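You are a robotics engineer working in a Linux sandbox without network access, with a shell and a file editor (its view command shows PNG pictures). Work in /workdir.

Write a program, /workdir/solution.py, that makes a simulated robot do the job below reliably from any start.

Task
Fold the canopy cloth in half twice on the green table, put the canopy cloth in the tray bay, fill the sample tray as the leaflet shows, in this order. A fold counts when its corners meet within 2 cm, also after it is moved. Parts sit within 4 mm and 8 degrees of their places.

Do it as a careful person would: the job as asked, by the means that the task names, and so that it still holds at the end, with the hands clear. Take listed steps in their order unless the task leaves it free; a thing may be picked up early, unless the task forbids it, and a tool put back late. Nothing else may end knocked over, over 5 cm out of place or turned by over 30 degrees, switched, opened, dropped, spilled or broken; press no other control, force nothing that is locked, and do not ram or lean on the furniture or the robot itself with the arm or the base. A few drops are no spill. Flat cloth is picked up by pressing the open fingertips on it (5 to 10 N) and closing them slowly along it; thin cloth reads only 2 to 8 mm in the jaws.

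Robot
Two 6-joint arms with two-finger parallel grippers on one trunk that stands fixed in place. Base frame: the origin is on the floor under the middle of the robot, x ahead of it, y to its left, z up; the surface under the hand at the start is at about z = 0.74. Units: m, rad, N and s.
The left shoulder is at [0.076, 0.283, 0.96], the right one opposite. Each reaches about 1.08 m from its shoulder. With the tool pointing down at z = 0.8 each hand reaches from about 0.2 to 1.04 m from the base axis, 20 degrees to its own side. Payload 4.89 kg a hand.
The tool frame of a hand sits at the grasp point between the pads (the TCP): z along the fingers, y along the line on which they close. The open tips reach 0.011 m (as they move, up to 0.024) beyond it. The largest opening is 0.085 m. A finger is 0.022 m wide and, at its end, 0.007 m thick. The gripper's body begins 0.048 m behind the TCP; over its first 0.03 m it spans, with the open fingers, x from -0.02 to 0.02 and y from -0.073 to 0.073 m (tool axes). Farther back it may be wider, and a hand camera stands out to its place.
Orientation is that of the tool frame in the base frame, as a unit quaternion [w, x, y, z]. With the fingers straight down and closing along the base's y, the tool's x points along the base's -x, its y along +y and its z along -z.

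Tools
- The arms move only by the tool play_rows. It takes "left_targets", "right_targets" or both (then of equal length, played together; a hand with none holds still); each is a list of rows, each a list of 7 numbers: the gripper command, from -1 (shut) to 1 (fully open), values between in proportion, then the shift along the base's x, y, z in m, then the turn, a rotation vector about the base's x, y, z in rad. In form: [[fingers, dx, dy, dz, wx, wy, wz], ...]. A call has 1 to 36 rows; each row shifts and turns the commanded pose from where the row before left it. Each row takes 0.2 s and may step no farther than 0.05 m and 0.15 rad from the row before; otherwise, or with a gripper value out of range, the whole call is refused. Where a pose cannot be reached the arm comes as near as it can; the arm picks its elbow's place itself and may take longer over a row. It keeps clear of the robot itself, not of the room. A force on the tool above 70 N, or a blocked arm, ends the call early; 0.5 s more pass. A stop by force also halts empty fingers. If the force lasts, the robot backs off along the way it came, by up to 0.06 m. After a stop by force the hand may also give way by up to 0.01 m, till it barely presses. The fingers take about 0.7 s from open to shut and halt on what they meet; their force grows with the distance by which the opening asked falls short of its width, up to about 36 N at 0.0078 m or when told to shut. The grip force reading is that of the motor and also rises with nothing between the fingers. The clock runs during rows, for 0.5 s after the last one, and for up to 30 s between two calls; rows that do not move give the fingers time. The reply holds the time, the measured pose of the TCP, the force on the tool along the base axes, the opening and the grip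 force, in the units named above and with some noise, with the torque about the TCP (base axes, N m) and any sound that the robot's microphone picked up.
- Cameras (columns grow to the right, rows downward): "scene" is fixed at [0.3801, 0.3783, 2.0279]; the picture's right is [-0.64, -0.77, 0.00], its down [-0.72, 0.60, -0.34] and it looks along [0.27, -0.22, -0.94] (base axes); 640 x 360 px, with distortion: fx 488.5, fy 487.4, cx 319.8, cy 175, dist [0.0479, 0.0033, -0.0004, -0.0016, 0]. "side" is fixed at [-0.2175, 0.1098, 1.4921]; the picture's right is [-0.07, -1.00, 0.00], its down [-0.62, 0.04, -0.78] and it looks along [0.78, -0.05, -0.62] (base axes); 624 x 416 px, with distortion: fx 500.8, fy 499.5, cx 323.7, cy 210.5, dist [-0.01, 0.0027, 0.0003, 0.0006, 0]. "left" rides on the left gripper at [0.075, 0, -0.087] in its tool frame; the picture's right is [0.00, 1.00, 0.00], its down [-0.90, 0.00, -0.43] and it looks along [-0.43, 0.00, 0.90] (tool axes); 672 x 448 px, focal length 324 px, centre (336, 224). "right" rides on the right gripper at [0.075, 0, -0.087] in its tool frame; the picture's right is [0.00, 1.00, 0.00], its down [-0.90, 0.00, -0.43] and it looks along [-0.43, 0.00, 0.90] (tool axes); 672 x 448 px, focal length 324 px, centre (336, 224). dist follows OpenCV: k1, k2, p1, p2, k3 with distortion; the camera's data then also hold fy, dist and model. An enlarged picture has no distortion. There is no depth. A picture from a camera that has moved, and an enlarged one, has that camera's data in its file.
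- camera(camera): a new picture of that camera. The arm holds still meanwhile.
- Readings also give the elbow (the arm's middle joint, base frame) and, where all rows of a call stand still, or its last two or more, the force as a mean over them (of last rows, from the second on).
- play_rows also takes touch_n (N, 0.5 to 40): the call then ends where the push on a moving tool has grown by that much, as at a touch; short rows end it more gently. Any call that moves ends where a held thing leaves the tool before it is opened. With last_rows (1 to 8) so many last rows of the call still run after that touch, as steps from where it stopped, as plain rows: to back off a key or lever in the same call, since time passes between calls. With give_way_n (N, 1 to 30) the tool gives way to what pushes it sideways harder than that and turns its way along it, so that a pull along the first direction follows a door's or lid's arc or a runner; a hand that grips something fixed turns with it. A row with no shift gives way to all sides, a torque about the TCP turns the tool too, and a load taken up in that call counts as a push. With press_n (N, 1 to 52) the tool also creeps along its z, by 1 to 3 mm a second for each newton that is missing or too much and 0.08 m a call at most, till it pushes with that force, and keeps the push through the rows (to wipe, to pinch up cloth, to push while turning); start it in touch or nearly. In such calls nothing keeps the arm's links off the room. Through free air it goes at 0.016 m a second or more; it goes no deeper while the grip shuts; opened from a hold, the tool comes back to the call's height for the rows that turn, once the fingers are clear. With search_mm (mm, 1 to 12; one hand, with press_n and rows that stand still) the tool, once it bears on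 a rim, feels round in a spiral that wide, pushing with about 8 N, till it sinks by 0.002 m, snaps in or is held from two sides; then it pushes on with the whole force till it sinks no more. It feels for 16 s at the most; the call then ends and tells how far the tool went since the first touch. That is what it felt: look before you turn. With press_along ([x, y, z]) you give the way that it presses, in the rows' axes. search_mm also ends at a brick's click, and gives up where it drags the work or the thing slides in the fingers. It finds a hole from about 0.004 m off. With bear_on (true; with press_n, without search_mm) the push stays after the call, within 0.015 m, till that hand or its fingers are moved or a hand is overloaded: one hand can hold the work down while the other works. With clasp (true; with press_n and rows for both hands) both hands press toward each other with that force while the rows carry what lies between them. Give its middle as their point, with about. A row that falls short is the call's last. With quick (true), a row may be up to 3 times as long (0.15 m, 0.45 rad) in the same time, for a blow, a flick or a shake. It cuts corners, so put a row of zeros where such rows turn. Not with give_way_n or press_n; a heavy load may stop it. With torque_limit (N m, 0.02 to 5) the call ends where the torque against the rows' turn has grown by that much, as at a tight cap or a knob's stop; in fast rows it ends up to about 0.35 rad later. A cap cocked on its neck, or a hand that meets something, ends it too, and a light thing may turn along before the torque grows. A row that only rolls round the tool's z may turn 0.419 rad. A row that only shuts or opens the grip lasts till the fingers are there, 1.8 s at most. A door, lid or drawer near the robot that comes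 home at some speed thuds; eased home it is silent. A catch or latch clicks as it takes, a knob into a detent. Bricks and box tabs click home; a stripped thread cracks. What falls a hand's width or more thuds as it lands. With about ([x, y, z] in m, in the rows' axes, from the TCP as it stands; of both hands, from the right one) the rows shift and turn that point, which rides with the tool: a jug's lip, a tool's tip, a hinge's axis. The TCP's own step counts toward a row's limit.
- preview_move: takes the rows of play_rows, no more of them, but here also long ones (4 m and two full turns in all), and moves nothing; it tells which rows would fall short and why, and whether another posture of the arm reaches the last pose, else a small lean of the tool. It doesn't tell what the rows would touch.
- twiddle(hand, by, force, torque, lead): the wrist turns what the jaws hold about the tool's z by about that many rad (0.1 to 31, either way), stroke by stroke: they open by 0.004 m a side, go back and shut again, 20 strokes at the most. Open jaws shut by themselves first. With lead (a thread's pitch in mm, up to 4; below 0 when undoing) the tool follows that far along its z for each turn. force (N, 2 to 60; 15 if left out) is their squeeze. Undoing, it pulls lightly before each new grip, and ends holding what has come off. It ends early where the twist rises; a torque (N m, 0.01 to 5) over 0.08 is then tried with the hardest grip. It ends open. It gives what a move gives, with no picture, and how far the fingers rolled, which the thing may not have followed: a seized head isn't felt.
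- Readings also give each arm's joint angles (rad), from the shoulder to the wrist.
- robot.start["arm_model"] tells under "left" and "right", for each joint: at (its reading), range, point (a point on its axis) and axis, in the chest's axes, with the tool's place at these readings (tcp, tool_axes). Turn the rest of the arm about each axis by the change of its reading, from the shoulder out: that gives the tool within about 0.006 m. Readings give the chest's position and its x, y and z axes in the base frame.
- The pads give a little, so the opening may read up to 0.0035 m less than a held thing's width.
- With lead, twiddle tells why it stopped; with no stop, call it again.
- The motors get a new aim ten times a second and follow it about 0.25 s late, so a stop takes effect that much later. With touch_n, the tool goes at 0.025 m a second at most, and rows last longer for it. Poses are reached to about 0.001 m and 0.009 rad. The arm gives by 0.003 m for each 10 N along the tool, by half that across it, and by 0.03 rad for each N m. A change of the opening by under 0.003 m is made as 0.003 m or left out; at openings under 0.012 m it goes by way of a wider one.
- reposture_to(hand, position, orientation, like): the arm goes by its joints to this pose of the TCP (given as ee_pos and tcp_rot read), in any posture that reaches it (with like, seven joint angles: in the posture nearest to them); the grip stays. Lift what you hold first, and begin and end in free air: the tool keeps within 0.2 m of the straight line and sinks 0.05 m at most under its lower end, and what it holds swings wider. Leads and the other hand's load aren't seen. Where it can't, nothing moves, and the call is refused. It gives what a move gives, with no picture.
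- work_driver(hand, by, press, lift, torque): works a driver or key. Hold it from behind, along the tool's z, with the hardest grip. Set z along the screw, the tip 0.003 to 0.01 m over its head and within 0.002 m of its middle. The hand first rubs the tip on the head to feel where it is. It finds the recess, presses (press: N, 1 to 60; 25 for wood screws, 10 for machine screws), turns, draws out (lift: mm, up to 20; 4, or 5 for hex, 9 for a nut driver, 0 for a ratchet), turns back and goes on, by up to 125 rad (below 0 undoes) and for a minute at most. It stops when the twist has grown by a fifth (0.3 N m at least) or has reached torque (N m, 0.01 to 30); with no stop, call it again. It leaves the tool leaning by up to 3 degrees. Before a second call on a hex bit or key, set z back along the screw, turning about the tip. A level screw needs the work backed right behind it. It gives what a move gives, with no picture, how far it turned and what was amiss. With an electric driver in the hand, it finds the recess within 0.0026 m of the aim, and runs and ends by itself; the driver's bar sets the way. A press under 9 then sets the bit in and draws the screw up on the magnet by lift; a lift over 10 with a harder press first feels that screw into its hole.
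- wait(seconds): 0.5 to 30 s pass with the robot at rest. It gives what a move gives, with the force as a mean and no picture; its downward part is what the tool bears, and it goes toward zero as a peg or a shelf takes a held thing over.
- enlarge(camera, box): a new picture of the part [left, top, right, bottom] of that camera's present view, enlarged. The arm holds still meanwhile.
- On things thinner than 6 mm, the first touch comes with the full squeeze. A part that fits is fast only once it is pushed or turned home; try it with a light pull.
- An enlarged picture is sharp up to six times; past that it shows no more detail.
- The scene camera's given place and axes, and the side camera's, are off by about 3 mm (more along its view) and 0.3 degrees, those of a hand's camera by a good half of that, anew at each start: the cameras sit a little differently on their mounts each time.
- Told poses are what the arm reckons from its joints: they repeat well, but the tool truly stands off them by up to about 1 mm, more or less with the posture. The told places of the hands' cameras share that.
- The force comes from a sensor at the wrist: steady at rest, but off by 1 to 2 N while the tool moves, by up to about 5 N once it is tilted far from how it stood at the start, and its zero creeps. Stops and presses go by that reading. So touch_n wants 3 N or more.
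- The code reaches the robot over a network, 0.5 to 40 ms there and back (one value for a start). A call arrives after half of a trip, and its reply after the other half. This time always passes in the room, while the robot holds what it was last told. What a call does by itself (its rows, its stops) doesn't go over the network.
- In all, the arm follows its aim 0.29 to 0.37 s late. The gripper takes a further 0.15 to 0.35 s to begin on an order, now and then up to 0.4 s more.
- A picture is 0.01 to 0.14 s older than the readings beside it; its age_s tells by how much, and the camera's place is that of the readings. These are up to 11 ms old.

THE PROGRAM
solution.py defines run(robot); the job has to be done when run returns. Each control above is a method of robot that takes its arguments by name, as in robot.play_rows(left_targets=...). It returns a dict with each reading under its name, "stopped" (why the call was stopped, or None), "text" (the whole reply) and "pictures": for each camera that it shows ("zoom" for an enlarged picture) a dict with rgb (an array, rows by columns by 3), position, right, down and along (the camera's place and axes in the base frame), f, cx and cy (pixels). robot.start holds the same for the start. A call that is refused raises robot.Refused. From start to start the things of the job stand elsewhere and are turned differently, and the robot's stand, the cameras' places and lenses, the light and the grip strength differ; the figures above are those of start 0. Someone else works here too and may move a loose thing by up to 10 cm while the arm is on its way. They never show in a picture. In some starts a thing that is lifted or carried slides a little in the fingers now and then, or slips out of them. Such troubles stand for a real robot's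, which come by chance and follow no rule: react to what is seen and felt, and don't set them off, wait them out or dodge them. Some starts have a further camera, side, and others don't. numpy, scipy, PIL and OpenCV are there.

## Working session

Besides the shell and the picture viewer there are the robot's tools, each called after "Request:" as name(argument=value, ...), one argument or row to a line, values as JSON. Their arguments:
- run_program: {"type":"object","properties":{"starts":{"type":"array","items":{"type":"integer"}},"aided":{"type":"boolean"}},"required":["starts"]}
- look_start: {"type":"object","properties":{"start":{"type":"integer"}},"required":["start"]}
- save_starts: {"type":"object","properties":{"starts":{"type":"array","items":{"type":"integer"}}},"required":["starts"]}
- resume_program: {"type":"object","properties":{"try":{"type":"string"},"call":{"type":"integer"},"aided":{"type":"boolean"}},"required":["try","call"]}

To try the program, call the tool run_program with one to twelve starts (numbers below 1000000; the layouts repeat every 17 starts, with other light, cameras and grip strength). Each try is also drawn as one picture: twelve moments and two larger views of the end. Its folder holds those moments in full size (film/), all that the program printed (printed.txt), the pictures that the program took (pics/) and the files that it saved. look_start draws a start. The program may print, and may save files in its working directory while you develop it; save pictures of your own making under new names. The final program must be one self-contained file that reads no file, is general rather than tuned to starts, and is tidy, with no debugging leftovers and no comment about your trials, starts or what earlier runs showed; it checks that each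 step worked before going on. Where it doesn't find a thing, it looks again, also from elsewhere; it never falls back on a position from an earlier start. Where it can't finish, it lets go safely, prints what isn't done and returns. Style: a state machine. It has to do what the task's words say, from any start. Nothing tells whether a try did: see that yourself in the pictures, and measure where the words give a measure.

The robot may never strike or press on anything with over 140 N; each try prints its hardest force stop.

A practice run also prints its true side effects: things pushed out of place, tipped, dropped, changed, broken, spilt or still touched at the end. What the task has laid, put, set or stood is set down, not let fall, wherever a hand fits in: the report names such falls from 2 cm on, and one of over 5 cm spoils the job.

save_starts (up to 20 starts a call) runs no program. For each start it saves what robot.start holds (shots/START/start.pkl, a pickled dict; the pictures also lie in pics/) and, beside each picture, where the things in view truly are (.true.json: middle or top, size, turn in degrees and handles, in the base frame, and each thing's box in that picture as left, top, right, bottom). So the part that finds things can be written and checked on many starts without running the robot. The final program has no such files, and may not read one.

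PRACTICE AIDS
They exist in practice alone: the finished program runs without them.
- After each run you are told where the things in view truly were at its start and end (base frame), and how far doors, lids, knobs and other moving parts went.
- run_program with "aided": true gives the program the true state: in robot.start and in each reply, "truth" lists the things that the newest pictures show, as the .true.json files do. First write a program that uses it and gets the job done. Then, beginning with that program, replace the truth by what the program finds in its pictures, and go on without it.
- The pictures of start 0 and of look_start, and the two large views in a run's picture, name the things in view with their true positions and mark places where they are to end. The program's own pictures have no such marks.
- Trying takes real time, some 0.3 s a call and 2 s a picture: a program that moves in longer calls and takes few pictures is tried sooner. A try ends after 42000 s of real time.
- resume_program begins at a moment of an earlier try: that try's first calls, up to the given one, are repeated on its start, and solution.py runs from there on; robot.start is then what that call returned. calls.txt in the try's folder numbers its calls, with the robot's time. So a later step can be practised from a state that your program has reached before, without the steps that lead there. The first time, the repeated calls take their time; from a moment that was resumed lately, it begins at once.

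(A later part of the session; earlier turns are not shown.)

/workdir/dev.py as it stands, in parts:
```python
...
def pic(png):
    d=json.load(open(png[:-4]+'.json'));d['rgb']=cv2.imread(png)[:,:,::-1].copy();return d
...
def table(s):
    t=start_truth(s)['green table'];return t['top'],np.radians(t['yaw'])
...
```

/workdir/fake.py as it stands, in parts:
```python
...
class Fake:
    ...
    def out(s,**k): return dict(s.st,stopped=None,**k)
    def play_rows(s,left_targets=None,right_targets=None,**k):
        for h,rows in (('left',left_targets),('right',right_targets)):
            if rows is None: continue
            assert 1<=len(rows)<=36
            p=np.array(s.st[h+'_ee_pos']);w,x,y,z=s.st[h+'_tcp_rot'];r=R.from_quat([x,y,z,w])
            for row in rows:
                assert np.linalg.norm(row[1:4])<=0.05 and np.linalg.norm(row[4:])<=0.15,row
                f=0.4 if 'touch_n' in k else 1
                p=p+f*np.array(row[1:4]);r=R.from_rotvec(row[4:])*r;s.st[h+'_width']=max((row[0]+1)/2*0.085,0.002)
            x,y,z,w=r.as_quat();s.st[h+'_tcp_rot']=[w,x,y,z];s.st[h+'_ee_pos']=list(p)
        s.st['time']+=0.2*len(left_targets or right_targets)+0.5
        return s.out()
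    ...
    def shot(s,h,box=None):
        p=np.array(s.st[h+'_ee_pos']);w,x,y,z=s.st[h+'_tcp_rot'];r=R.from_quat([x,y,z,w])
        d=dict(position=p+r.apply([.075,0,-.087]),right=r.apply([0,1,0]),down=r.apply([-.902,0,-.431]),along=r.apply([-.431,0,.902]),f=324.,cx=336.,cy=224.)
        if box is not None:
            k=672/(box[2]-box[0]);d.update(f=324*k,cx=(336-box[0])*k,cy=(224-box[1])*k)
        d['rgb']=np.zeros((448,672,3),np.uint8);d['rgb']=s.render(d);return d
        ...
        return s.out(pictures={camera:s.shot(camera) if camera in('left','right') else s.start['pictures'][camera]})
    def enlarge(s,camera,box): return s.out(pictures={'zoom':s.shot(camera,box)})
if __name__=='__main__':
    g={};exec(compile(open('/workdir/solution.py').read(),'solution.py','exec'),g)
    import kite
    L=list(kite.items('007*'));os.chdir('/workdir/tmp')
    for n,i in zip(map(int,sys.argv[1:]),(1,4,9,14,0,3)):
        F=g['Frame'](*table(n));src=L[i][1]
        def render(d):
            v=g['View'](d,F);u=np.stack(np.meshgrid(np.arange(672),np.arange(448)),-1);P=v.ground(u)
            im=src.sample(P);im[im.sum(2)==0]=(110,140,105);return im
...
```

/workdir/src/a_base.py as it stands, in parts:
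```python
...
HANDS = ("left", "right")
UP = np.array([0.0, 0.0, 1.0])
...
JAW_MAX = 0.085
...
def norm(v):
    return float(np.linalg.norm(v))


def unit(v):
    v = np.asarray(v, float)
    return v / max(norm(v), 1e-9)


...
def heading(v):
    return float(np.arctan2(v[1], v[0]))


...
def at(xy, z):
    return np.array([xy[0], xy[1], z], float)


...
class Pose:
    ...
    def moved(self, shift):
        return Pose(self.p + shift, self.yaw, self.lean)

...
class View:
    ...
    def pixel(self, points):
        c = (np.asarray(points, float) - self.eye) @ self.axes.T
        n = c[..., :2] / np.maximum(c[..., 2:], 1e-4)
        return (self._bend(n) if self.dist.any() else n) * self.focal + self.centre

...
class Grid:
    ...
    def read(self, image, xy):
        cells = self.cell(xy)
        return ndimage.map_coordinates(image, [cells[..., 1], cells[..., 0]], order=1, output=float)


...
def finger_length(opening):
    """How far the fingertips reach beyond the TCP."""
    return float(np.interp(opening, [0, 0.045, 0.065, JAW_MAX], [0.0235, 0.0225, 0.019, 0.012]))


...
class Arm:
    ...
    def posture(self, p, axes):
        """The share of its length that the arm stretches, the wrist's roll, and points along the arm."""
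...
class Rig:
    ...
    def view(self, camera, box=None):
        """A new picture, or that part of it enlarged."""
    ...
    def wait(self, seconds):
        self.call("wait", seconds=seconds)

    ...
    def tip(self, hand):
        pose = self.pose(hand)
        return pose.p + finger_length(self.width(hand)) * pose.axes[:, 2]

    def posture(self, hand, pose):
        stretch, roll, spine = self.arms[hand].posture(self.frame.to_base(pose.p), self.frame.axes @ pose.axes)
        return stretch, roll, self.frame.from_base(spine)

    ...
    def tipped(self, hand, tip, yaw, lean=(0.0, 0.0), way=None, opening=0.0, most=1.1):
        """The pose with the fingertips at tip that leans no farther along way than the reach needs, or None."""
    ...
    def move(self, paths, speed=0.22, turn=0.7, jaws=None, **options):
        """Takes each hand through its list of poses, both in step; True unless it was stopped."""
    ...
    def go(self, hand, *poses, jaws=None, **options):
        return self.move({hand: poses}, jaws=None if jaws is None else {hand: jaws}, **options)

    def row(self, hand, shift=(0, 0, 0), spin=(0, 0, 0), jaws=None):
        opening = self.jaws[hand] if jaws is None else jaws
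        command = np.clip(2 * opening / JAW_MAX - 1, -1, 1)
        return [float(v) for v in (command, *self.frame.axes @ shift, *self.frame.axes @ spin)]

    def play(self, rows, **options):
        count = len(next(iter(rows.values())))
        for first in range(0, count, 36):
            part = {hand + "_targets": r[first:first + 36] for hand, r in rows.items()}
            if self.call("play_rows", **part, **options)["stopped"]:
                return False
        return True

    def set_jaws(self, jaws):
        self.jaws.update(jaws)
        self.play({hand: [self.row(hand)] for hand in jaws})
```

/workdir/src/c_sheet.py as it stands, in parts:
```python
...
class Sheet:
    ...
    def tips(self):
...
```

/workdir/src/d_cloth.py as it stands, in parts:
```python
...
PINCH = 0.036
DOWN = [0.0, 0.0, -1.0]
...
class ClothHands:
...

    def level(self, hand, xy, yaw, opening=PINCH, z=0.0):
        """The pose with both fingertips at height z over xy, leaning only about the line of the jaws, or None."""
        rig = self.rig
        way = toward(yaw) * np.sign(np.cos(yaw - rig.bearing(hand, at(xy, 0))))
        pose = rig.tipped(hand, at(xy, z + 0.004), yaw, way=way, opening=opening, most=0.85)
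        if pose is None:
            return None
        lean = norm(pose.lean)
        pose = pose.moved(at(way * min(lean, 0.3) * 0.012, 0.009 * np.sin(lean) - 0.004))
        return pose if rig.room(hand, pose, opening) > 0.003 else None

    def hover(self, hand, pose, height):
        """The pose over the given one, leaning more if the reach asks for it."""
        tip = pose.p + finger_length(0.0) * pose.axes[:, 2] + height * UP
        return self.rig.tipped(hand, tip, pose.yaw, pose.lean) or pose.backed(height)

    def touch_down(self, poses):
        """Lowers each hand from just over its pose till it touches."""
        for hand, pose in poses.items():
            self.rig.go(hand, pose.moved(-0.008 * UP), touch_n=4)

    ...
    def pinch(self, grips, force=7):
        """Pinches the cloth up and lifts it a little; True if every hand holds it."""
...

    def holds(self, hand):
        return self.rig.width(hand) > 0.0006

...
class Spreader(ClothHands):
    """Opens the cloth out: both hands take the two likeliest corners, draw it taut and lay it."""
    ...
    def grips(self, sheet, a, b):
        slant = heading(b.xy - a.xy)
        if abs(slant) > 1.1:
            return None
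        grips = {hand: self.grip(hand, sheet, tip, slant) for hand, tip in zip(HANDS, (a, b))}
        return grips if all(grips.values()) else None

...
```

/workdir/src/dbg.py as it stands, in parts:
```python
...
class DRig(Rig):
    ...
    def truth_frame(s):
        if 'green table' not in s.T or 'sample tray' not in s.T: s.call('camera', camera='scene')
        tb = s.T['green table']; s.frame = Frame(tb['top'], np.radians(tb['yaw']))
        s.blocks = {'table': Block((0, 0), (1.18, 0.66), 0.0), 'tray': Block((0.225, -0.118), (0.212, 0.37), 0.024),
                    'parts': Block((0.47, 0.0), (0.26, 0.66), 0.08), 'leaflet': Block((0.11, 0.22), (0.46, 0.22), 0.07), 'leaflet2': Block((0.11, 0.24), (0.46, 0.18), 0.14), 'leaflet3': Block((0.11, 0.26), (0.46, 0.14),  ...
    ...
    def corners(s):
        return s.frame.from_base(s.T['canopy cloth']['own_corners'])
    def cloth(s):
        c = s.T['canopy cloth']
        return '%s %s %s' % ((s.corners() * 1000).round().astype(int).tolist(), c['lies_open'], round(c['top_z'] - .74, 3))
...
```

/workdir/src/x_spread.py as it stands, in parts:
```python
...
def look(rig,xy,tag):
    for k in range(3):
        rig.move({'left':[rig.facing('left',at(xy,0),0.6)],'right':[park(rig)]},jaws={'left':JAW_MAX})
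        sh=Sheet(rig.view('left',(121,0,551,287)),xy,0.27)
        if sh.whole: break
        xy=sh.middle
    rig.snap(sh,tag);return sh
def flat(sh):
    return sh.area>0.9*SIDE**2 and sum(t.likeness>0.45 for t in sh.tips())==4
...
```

View /workdir/tmp/a.png

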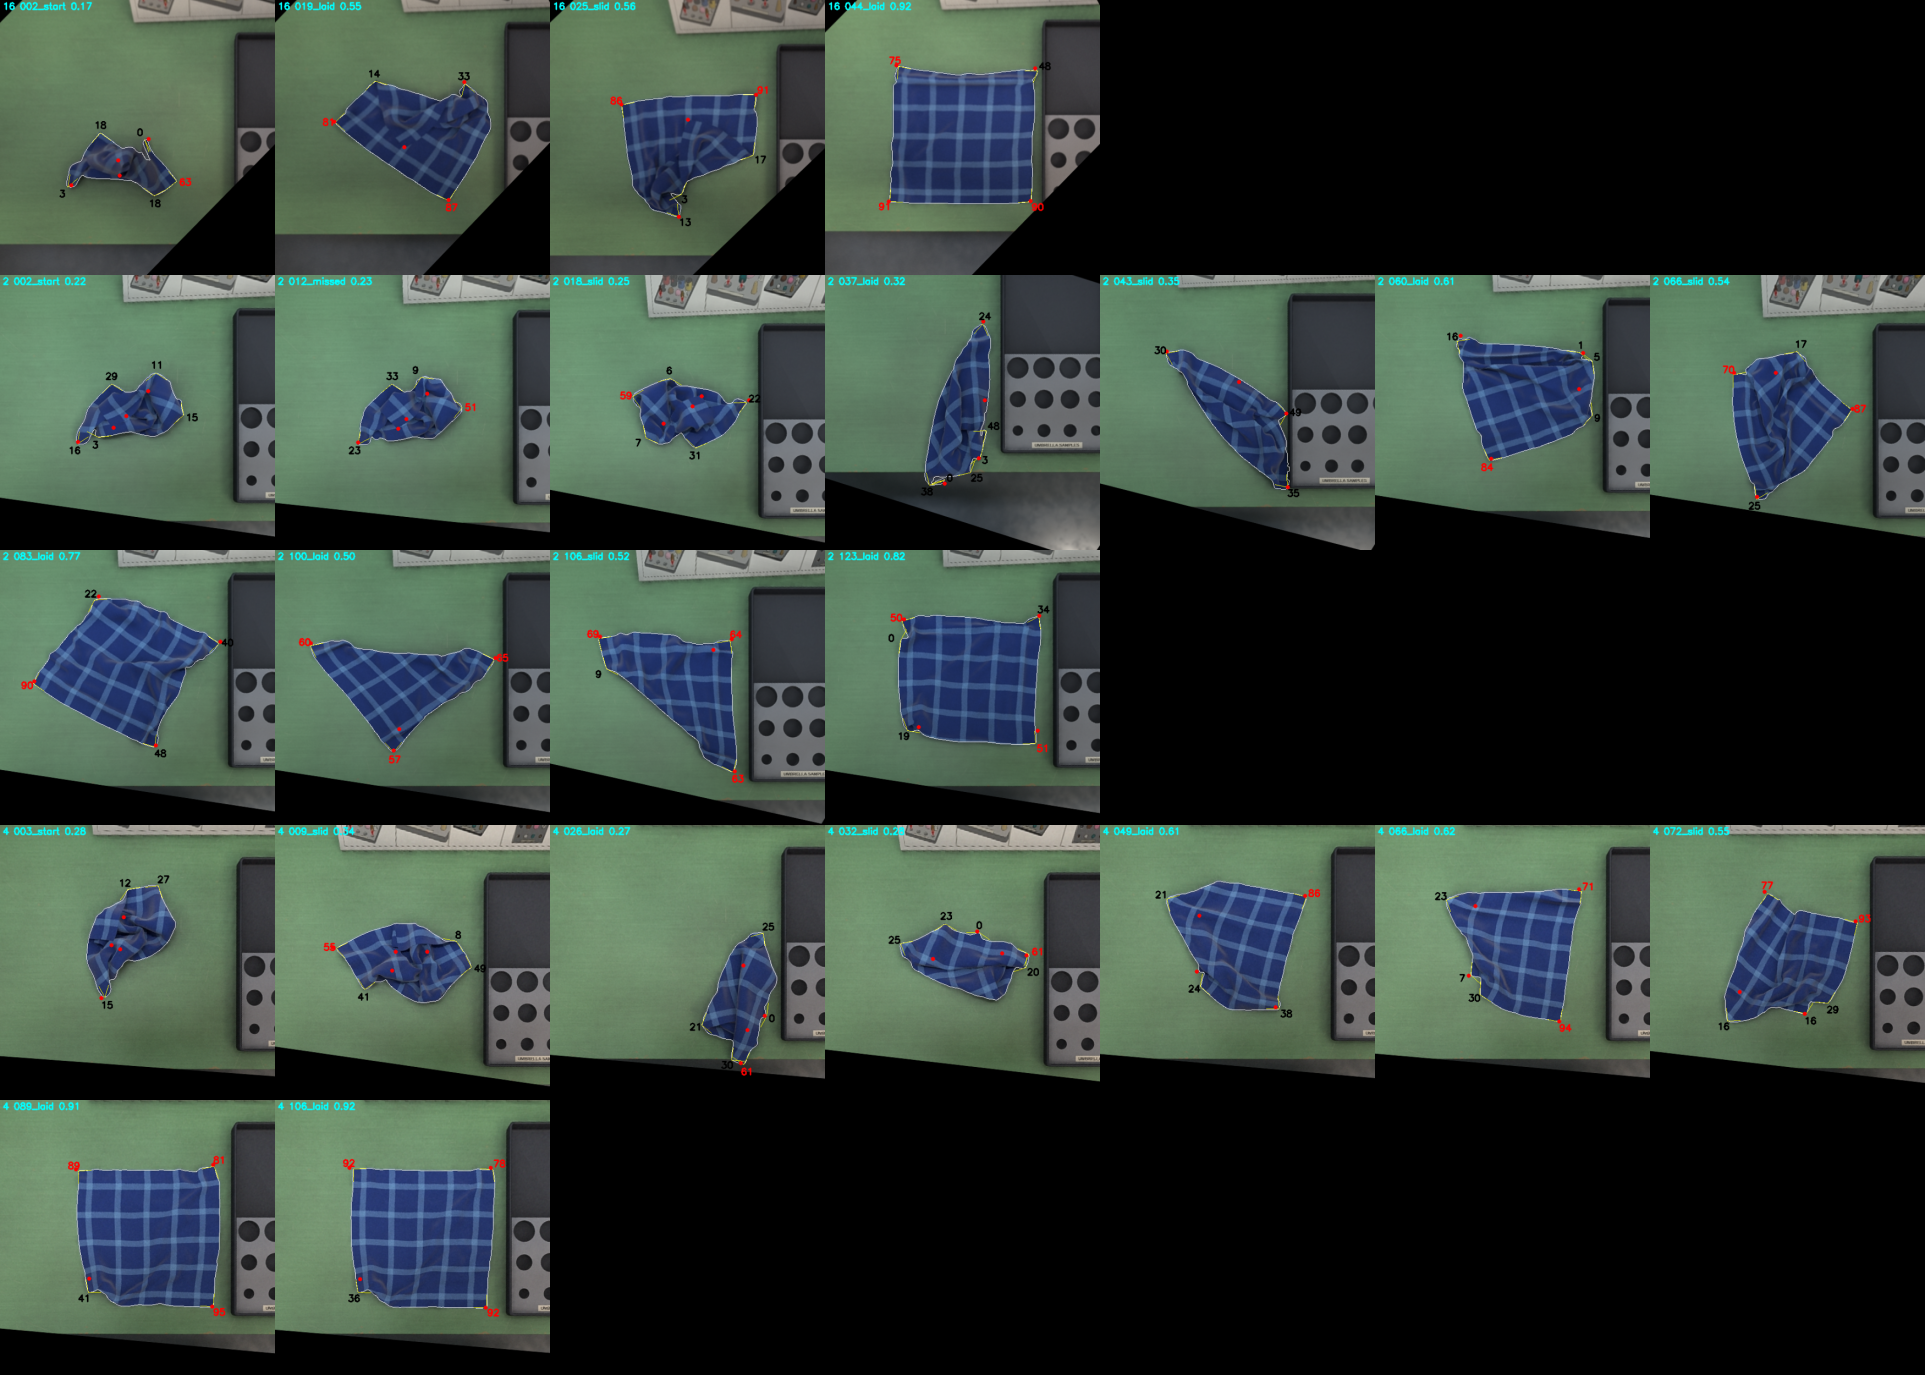

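```bash
cd /workdir
python3 - <<'EOF'
s=open('/workdir/src/d_cloth.py').read()
s=s.replace('''    def holds(self, hand):''','''    def iron(self, start, way, force=4):
        """One fingertip holds the cloth at start while the other smooths it along way; False if out of reach."""
        rig = self.rig
        options = []
        for hand in HANDS:
            for yaw in (heading(way) - np.pi / 2, heading(way) + np.pi / 2):
                ends = [self.level(hand, start + way * opening / 2, yaw, opening) for opening in (0.014, JAW_MAX)]
                if all(ends):
                    lean = max((end.lean for end in ends), key=norm)
                    roll = abs(rig.posture(hand, ends[0])[1])
                    options.append((norm(lean) + 0.1 * roll + 0.5 * (hand == "right"), hand, yaw, norm(lean)))
        if not options:
            return False
        _, hand, yaw, lean = min(options)
        pose = self.level(hand, start + way * 0.007, yaw, 0.014, lean)
        rig.go(hand, self.hover(hand, pose, 0.08), pose.moved(0.03 * UP), pose.moved(0.012 * UP), jaws=0.014)
        self.touch_down({hand: pose})
        openings = [0.014, *np.linspace(0.014, JAW_MAX, 15), JAW_MAX]
        rig.play({hand: [rig.row(hand, at(way * (after - before) / 2, 0)
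                                 + pose.axes[:, 2] * (finger_length(before) - finger_length(after)), jaws=after)
                         for before, after in zip(openings, openings[1:])]}, press_n=force, press_along=DOWN)
        rig.jaws[hand] = JAW_MAX
        rig.go(hand, self.hover(hand, rig.pose(hand), 0.08))
        return hand

    def holds(self, hand):''')
s=s.replace("def level(self, hand, xy, yaw, opening=PINCH, z=0.0):","def level(self, hand, xy, yaw, opening=PINCH, least=0.0):")
s=s.replace("with both fingertips at height z over xy","with both fingertips on the table at xy")
s=s.replace("rig.tipped(hand, at(xy, z + 0.004), yaw, way=way, opening=opening, most=0.85)","rig.tipped(hand, at(xy, 0.004), yaw, least * way, way, opening, most=0.85 - least)")
open('/workdir/src/d_cloth.py','w').write(s)
s=open('/workdir/src/x_spread.py').read()
a=s.index('def flat(')
open('/workdir/src/x_look.py','w').write(s[:a]);open('/workdir/src/x_spread.py','w').write(s[a:])
EOF
./build.sh a_base.py c_sheet.py d_cloth.py dbg.py x_look.py - <<'EOF'
def run(robot):
    rig=DRig(robot);rig.truth_frame();S=Spreader(rig)
    sh=look(rig,[-0.05,-0.15],'start')
    a,b=sorted(sorted(sh.tips(),key=lambda t:-t.xy[1])[:2],key=lambda t:t.xy[0])
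    g=S.grips(sh,a,b);S.pinch(g)
    xs={h:rig.tip(h)[0] for h in HANDS};xs['left']+=0.005
    def line(pts,**k):
        return rig.move({h:[rig.tipped(h,[xs[h],y,z],g[h].lay_yaw,(0,l)) for y,z,l in pts] for h in HANDS},**k)
    def photo(tag):
        v=rig.view('scene');uv=v.pixel(rig.corners());lo,hi=uv.min(0)-20,uv.max(0)+20
        rig.view('scene',[*np.maximum(lo,0),*np.minimum(hi,[v.width,v.height])]);print(tag,rig.cloth())
    line([(-0.1,0.15,0),(-0.15,0.38,0)]);rig.wait(1);photo('hang')
    rig.wait(6);photo('hang6')
    for k in range(2):
        rig.play({h:[rig.row(h,(0,d,0)) for d in (0.06,-0.12,0.12,-0.12,0.12,-0.06,0)] for h in HANDS},quick=True)
    rig.wait(1);photo('shaken')
    line([(-0.02,0.31,0.3),(-0.06,0.25,0.3),(-0.24,0.06,0.7),(-0.285,0.022,0.8)],speed=0.13)
    rig.set_jaws({h:0.03 for h in HANDS})
    line([(-0.31,0.05,0.8),(-0.33,0.15,0.3)])
    sh=look(rig,[-0.05,-0.15],'flipped');print('flipped',rig.cloth())
    (cx,cy),(w,h),ang=cv2.minAreaRect((sh.outline*1000).astype(np.float32));B=cv2.boxPoints(((cx,cy),(w,h),ang))/1000
    for k,c in enumerate(B):
        way=unit(np.sign(c-sh.middle))
        r=S.iron(c-0.08*way,way)
        look(rig,[-0.05,-0.15],'iron');print(c,r,rig.cloth())
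EOF
python3 - <<'EOF'
import sys;sys.path.insert(0,'/workdir')
s=open('/workdir/solution.py').read()
import subprocess
t=open('/workdir/fake.py').read()
t=t.replace("assert np.linalg.norm(row[1:4])<=0.05","assert k.get('quick') or np.linalg.norm(row[1:4])<=0.05").replace("def enlarge(s,camera,box): return s.out(pictures={'zoom':s.shot(camera,box)})","def enlarge(s,camera,box): return s.out(pictures={'zoom':s.shot(camera,box) if camera in('left','right') else s.start['pictures'][camera]})")
t=t.replace("    for n,i in zip(map(int,sys.argv[1:]),(1,4,9,14,0,3)):\n        F=g['Frame'](*table(n));src=L[i][1]\n","""    for n,i in zip(map(int,sys.argv[1:]),(1,4,9,14,0,3)):
        F=g['Frame'](*table(n));src=L[i][1]
        if os.environ.get('PIC'): f='/workdir/'+os.environ['PIC'];src=g['View'](pic(f),g['Frame'](*table(int(f.split('start')[1].split('/')[0]))))
""")
open('/workdir/fake.py','w').write(t)
EOF
ls runs/017_start4/pics | tail -4; grep -n "enlarge" runs/017_start4/calls.txt | tail -3 | cut -c1-100; PIC=$(ls runs/017_start4/pics/*zoom.png | tail -1) python3 fake.py 4
```

```text
116_zoom.json
116_zoom.png
136_zoom.json
136_zoom.png
72:72 160.2 s enlarge
89:89 199.9 s enlarge
106:106 236.7 s enlarge
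start 4
hang [[-141, -200, 1], [-104, -104, 1], [-97, -41, 1], [-121, -96, 30]] 0.27 0.043
hang6 [[-141, -200, 1], [-104, -104, 1], [-97, -41, 1], [-121, -96, 30]] 0.27 0.043
shaken [[-141, -200, 1], [-104, -104, 1], [-97, -41, 1], [-121, -96, 30]] 0.27 0.043
flipped [[-141, -200, 1], [-104, -104, 1], [-97, -41, 1], [-121, -96, 30]] 0.27 0.043
[-0.183 -0.286] left [[-141, -200, 1], [-104, -104, 1], [-97, -41, 1], [-121, -96, 30]] 0.27 0.043
[ 0.099 -0.289] False [[-141, -200, 1], [-104, -104, 1], [-97, -41, 1], [-121, -96, 30]] 0.27 0.043
[ 0.102 -0.015] False [[-141, -200, 1], [-104, -104, 1], [-97, -41, 1], [-121, -96, 30]] 0.27 0.043
[-0.18  -0.012] left [[-141, -200, 1], [-104, -104, 1], [-97, -41, 1], [-121, -96, 30]] 0.27 0.043
```

```bash
cd /workdir && ls && wc -l src/*.py solution.py
```

```text
__pycache__
build.sh
dev.py
fake.py
kite.py
lib0.py
mont.py
pics
runs
sheet.py
shots
snaps.py
solution.py
src
start0
tab.py
tmp
vis.py
  404 src/a_base.py
   92 src/c_sheet.py
  254 src/d_cloth.py
   34 src/dbg.py
   37 src/x_carry.py
   10 src/x_look.py
   73 src/x_pinch.py
   21 src/x_spread.py
  819 solution.py
 1744 total
```

```bash
cd /workdir && cat src/a_base.py
```

```text
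import cv2
import numpy as np
from scipy import ndimage, optimize
from scipy.spatial.transform import Rotation

HANDS = ("left", "right")
UP = np.array([0.0, 0.0, 1.0])
FINGERS_DOWN = Rotation.from_quat([0, 1, 0, 0])
JAW_MAX = 0.085
LENS = np.array([0.075, 0.0, -0.087])
SIGHT = np.array([-0.18, 0.0, 0.984])


# ---------------------------------------------------------------- geometry

def norm(v):
    return float(np.linalg.norm(v))


def unit(v):
    v = np.asarray(v, float)
    return v / max(norm(v), 1e-9)


def wrap(angle, period=2 * np.pi):
    return (angle + period / 2) % period - period / 2


def heading(v):
    return float(np.arctan2(v[1], v[0]))


def toward(angle):
    return np.array([np.cos(angle), np.sin(angle)])


def left_of(v):
    return np.array([-v[1], v[0]])


def turned(v, angle):
    return np.asarray(v) @ np.array([toward(angle), left_of(toward(angle))])


def at(xy, z):
    return np.array([xy[0], xy[1], z], float)


class Frame:
    """A level frame, given by its origin and turn in the robot's base frame."""

    def __init__(self, origin, yaw):
        self.origin = np.array(origin, float)
        self.yaw = float(yaw)
        self.axes = Rotation.from_euler("z", yaw).as_matrix()

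    def to_base(self, p):
        return self.origin + np.asarray(p) @ self.axes.T

    def from_base(self, p):
        return (np.asarray(p) - self.origin) @ self.axes


class Pose:
    """A tool pose: place, turn about the upright, and the lean of the fingers.

    With no lean the hand's camera sits opposite to toward(yaw) and the jaws
    close across it. The lean is a level vector: where the fingers point, in rad.
    """

    def __init__(self, p, yaw, lean=(0.0, 0.0)):
        self.p = np.array(p, float)
        self.yaw = float(yaw)
        self.lean = np.array(lean, float)
        tilt = Rotation.from_rotvec([self.lean[1], -self.lean[0], 0.0])
        self.rot = tilt * Rotation.from_rotvec(self.yaw * UP) * FINGERS_DOWN
        self.axes = self.rot.as_matrix()

    @staticmethod
    def of(p, rot):
        z = rot.apply(UP)
        lean = unit(z[:2]) * np.arccos(np.clip(-z[2], -1, 1))
        level = Rotation.from_rotvec([-lean[1], lean[0], 0.0]) * rot
        return Pose(p, heading(level.apply([-1.0, 0, 0])), lean)

    def moved(self, shift):
        return Pose(self.p + shift, self.yaw, self.lean)

    def backed(self, distance):
        return self.moved(-distance * self.axes[:, 2])

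    def placed(self, p):
        return Pose(p, self.yaw, self.lean)

    def blend(self, other, s):
        return Pose(self.p + s * (other.p - self.p), self.yaw + s * (other.yaw - self.yaw),
                    self.lean + s * (other.lean - self.lean))


class View:
    """A picture with its camera's data, in a given frame."""

    def __init__(self, picture, frame):
        self.rgb = np.asarray(picture["rgb"])
        self.height, self.width = self.rgb.shape[:2]
        self.eye = frame.from_base(picture["position"])
        axes = np.array([picture[k] for k in ("right", "down", "along")], float) @ frame.axes
        self.axes = Rotation.from_matrix(axes).as_matrix()
        self.focal = np.array([picture["f"], picture.get("fy", picture["f"])], float)
        self.centre = np.array([picture["cx"], picture["cy"]], float) - 0.5
        self.dist = np.array(picture.get("dist", np.zeros(5)), float)
        self.free = np.pad(np.ones((self.height - 4, self.width - 4), np.uint8), 2)

    def _bend(self, n):
        k1, k2, p1, p2, k3 = self.dist[:5]
        x, y = n[..., 0], n[..., 1]
        r2 = np.minimum(x * x + y * y, 3.0)
        k = 1 + r2 * (k1 + r2 * (k2 + r2 * k3))
        return np.stack([x * k + 2 * p1 * x * y + p2 * (r2 + 2 * x * x),
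                         y * k + p1 * (r2 + 2 * y * y) + 2 * p2 * x * y], -1)

    def pixel(self, points):
        c = (np.asarray(points, float) - self.eye) @ self.axes.T
        n = c[..., :2] / np.maximum(c[..., 2:], 1e-4)
        return (self._bend(n) if self.dist.any() else n) * self.focal + self.centre

    def ray(self, pixels):
        seen = (np.asarray(pixels, float) - self.centre) / self.focal
        n = seen
        if self.dist.any():
            for _ in range(6):
                n = n + seen - self._bend(n)
        return np.concatenate([n, np.ones_like(n[..., :1])], -1) @ self.axes

    def ground(self, pixels, z=0.0):
        ray = self.ray(pixels)
        return self.eye + ray * ((z - self.eye[2]) / ray[..., 2:])

    def shows(self, points):
        uv = np.round(np.clip(self.pixel(points), 0, [self.width - 1, self.height - 1])).astype(int)
        return self.free[uv[..., 1], uv[..., 0]] > 0

    def hide(self, points):
        """Marks what lies behind the hull of these points as not seen."""
        points = points[(points - self.eye) @ self.axes[2] > 0.01]
        if len(points) > 2:
            hull = cv2.convexHull(np.clip(self.pixel(points), -9999, 9999).astype(np.int32))
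            cv2.fillConvexPoly(self.free, hull, 0)
            cv2.polylines(self.free, [hull], True, 0, int(self.focal[0] / 30))

    def sample(self, points, image=None):
        """The picture's values at a 2-D array of points; 0 outside of it."""
        uv = np.clip(self.pixel(points), -9, 9999).astype(np.float32)
        return cv2.remap(self.rgb if image is None else image, uv[..., 0], uv[..., 1], cv2.INTER_LINEAR)


class Grid:
    """A raster over the table: columns along x, rows along y."""

    def __init__(self, low, high, step):
        self.low, self.step = np.array(low, float), step
        self.size = np.round((np.array(high) - self.low) / step).astype(int) + 1

    def points(self, z=0.0):
        x, y = np.meshgrid(*(self.low[k] + self.step * np.arange(self.size[k]) for k in (0, 1)))
        return np.stack([x, y, np.full_like(x, z)], -1)

    def cell(self, xy):
        return (np.asarray(xy)[..., :2] - self.low) / self.step

    def place(self, cells):
        return self.low + self.step * np.asarray(cells)

    def read(self, image, xy):
        cells = self.cell(xy)
        return ndimage.map_coordinates(image, [cells[..., 1], cells[..., 0]], order=1, output=float)


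class Block:
    """Something in the way: an upright prism over a rectangle with round corners."""

    def __init__(self, centre, size, top, yaw=0.0, radius=0.0):
        self.centre, self.half = np.array(centre[:2], float), np.array(size, float) / 2
        self.top, self.radius = top, radius
        self.axes = np.array([toward(yaw), left_of(toward(yaw))])

    def beside(self, points):
        out = np.abs((points[..., :2] - self.centre) @ self.axes.T) - self.half
        return np.linalg.norm(np.maximum(out, 0), axis=-1) + np.minimum(out.max(-1), 0) - self.radius

    def gap(self, points):
        beside, above = self.beside(points), points[..., 2] - self.top
        return np.hypot(np.maximum(beside, 0), np.maximum(above, 0)) + np.minimum(np.maximum(beside, above), 0)


# ---------------------------------------------------------------- the robot

def finger_length(opening):
    """How far the fingertips reach beyond the TCP."""
    return float(np.interp(opening, [0, 0.045, 0.065, JAW_MAX], [0.0235, 0.0225, 0.019, 0.012]))


def hand_outline(opening):
    """Points on the outside of the fingers, and of the rest of the hand, in tool axes."""
    def skin(profile):
        rings = np.vstack([np.linspace(a, b, 5) for a, b in zip(profile, profile[1:])])
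        return np.vstack([rings * [x, y, 1] for x in (-1, 0, 1) for y in (-1, 1)])

    half, tip = opening / 2, finger_length(opening)
    knuckle = 0.061 + 0.1 * opening, -0.061 - 0.29 * opening
    fingers = skin([(0.011, half, tip - 0.037), (0.011, half, tip), (0.011, half + 0.007, tip),
                    (0.008, half + 0.013, tip - 0.006), (0.008, half + 0.013, tip - 0.036)])
    body = skin([(0.014, half + 0.014, tip - 0.038), (0.014, half + 0.031, tip - 0.045),
                 (0.014, *knuckle), (0.037, 0.03, -0.1), (0.037, 0.03, -0.15)])
    palm = skin([(0.019, 0.0, -0.047), (0.019, 0.025, -0.047)])
    camera = [(x, y, z) for x, z in ((0.088, -0.082), (0.066, -0.092), (0.097, -0.103), (-0.052, -0.082))
              for y in (-0.013, 0.013)]
    return fingers, np.vstack([body, palm, camera])


class Arm:
    """What one arm can reach, from the robot's own model of it."""

    THICK = 0.07

    def __init__(self, start, hand):
        model = start["arm_model"][hand]
        point = np.array(model["point"]) + start["chest position"]
        tcp = np.array(model["tcp"]) + start["chest position"]
        across = np.array(model["axis"][1])
        self.root = at(point[0], point[1][2])
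        self.upper = norm(np.cross(point[3] - point[1], across))
        self.fore = norm(np.cross(point[4] - point[3], across))
        self.offset = float((point[5] - point[0]) @ across)
        self.wrist = float((point[6] - point[5]) @ np.cross(across, UP))
        self.tool = norm(np.cross(tcp - point[5], model["axis"][5]))

    def posture(self, p, axes):
        """The share of its length that the arm stretches, the wrist's roll, and points along the arm."""
        x, _, z = axes.T
        head = p - self.tool * z
        bearing = self.bearing(head)
        ahead = at(toward(bearing), 0)
        outward = unit(np.cross(z, np.cross(UP, ahead)))
        wrist = head - self.wrist * outward
        far, high = (wrist - self.root) @ ahead, wrist[2] - self.root[2]
        span = np.hypot(far, high)
        rise = np.arctan2(high, far) + np.arccos(np.clip(
            (self.upper ** 2 + span ** 2 - self.fore ** 2) / (2 * self.upper * span), -1, 1))
        elbow = self.root + self.upper * (np.cos(rise) * ahead + np.sin(rise) * UP)
        end = self.root + far * ahead + high * UP
        spine = np.vstack([np.linspace(elbow, end, 6), (end + wrist) / 2, wrist, wrist - 0.03 * outward, head])
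        roll = np.arctan2(np.cross(-x, outward) @ z, -x @ outward)
        return float(span / (self.upper + self.fore)), float(roll), spine

    def bearing(self, p):
        w = p - self.root
        return heading(w) - float(np.arcsin(np.clip(self.offset / max(norm(w[:2]), 1e-6), -1, 1)))


class Rig:
    """Moves and pictures, in the frame of the work place."""

    STRETCH = 0.985
    ROLL = 2.9

    def __init__(self, robot):
        self.robot = robot
        self.last = robot.start
        self.arms = {hand: Arm(robot.start, hand) for hand in HANDS}
        self.jaws = {hand: JAW_MAX for hand in HANDS}
        self.frame = Frame([0, 0, 0], 0)
        self.blocks = {}

    def call(self, control, **arguments):
        reply = getattr(self.robot, control)(**arguments)
        if "left_ee_pos" in reply:
            self.last = reply
        return reply

    def view(self, camera, box=None):
        """A new picture, or that part of it enlarged."""
        if box is None:
            picture = self.call("camera", camera=camera)["pictures"][camera]
        else:
            picture = self.call("enlarge", camera=camera, box=[int(round(v)) for v in box])["pictures"]["zoom"]
        view = View(picture, self.frame)
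        if camera in HANDS:
            pose = self.pose(camera)
            fingers, body = hand_outline(self.width(camera))
            for part in (fingers, body[body[:, 0] < 0.02]):
                for side in (-1, 1):
                    view.hide(pose.p + part[part[:, 1] * side >= 0] @ pose.axes.T)
        return view

    def wait(self, seconds):
        self.call("wait", seconds=seconds)

    def width(self, hand):
        return self.last[hand + "_width"]

    def force(self, hand):
        return np.array(self.last[hand + "_contact_force"]) @ self.frame.axes

    def pose(self, hand):
        w, x, y, z = self.last[hand + "_tcp_rot"]
        rot = Rotation.from_euler("z", -self.frame.yaw) * Rotation.from_quat([x, y, z, w])
        return Pose.of(self.frame.from_base(self.last[hand + "_ee_pos"]), rot)

    def tip(self, hand):
        pose = self.pose(hand)
        return pose.p + finger_length(self.width(hand)) * pose.axes[:, 2]

    def posture(self, hand, pose):
        stretch, roll, spine = self.arms[hand].posture(self.frame.to_base(pose.p), self.frame.axes @ pose.axes)
        return stretch, roll, self.frame.from_base(spine)

    def bearing(self, hand, p):
        """The yaw at which the hand at p has its camera toward the arm."""
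        return self.arms[hand].bearing(self.frame.to_base(p)) - self.frame.yaw

    def reaches(self, hand, pose):
        stretch, roll, _ = self.posture(hand, pose)
        return stretch <= self.STRETCH and abs(roll) <= self.ROLL

    def room(self, hand, pose, opening=0.0, without=()):
        """The least gap between the hand or its arm and the known things; fingers may touch the table."""
        fingers, body = (pose.p + points @ pose.axes.T for points in hand_outline(opening))
        spine = self.posture(hand, pose)[2]
        gaps = [1.0]
        for name, block in self.blocks.items():
            if name not in without:
                gaps += [block.gap(body).min(), block.gap(spine).min() - Arm.THICK]
                if name != "table":
                    gaps.append(block.gap(fingers).min())
        return float(min(gaps))

    def tipped(self, hand, tip, yaw, lean=(0.0, 0.0), way=None, opening=0.0, most=1.1):
        """The pose with the fingertips at tip that leans no farther along way than the reach needs, or None."""
        way = toward(self.bearing(hand, tip)) if way is None else way
        for more in np.arange(0.0, most, 0.04):
            pose = Pose(tip, yaw, np.asarray(lean) + more * way)
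            pose = pose.moved(-finger_length(opening) * pose.axes[:, 2])
            if self.reaches(hand, pose):
                return pose
        return None

    def facing(self, hand, target, distance, yaw=None):
        """The steepest pose from which the hand's camera has the target in the free part of its picture."""
        way = self.bearing(hand, target)
        for lean in np.arange(0.0, 1.1, 0.05):
            pose = Pose(target, way if yaw is None else yaw, lean * toward(way))
            pose = pose.moved(-pose.axes @ (LENS + distance * SIGHT))
            if self.reaches(hand, pose):
                break
        return pose

    def _unwound(self, hand, pose):
        bearing = self.bearing(hand, pose.p)
        return Pose(pose.p, bearing + wrap(pose.yaw - bearing), pose.lean)

    def move(self, paths, speed=0.22, turn=0.7, jaws=None, **options):
        """Takes each hand through its list of poses, both in step; True unless it was stopped."""
        for hand, opening in (jaws or {}).items():
            self.jaws[hand] = opening
        paths = {hand: [self._unwound(hand, pose) for pose in [self.pose(hand)] + list(path)]
                 for hand, path in paths.items()}
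        legs = len(next(iter(paths.values()))) - 1
        spans = [max(max(norm(p[k + 1].p - p[k].p) / speed,
                         (abs(p[k + 1].yaw - p[k].yaw) + norm(p[k + 1].lean - p[k].lean)) / turn, 1e-6)
                     for p in paths.values()) for k in range(legs)]
        ends = np.concatenate([[0], np.cumsum(spans)])
        count = int(np.ceil(ends[-1] / 0.2))
        pace = np.ones(count) if count < 3 else np.array([0.35, 0.75] + [1.0] * (count - 2) + [0.7, 0.3])
        marks = np.interp(np.cumsum(pace) / pace.sum() * ends[-1], ends, np.arange(legs + 1))
        rows = {}
        for hand, path in paths.items():
            poses = [path[0]]
            for mark in marks:
                k = min(int(mark), legs - 1)
                poses.append(path[k].blend(path[k + 1], mark - k))
            rows[hand] = [self.row(hand, b.p - a.p, (b.rot * a.rot.inv()).as_rotvec())
                          for a, b in zip(poses, poses[1:])]
        return self.play(rows, **options)

    def go(self, hand, *poses, jaws=None, **options):
        return self.move({hand: poses}, jaws=None if jaws is None else {hand: jaws}, **options)

    def row(self, hand, shift=(0, 0, 0), spin=(0, 0, 0), jaws=None):
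        opening = self.jaws[hand] if jaws is None else jaws
        command = np.clip(2 * opening / JAW_MAX - 1, -1, 1)
        return [float(v) for v in (command, *self.frame.axes @ shift, *self.frame.axes @ spin)]

    def play(self, rows, **options):
        count = len(next(iter(rows.values())))
        for first in range(0, count, 36):
            part = {hand + "_targets": r[first:first + 36] for hand, r in rows.items()}
            if self.call("play_rows", **part, **options)["stopped"]:
                return False
        return True

    def set_jaws(self, jaws):
        self.jaws.update(jaws)
        self.play({hand: [self.row(hand)] for hand in jaws})
```

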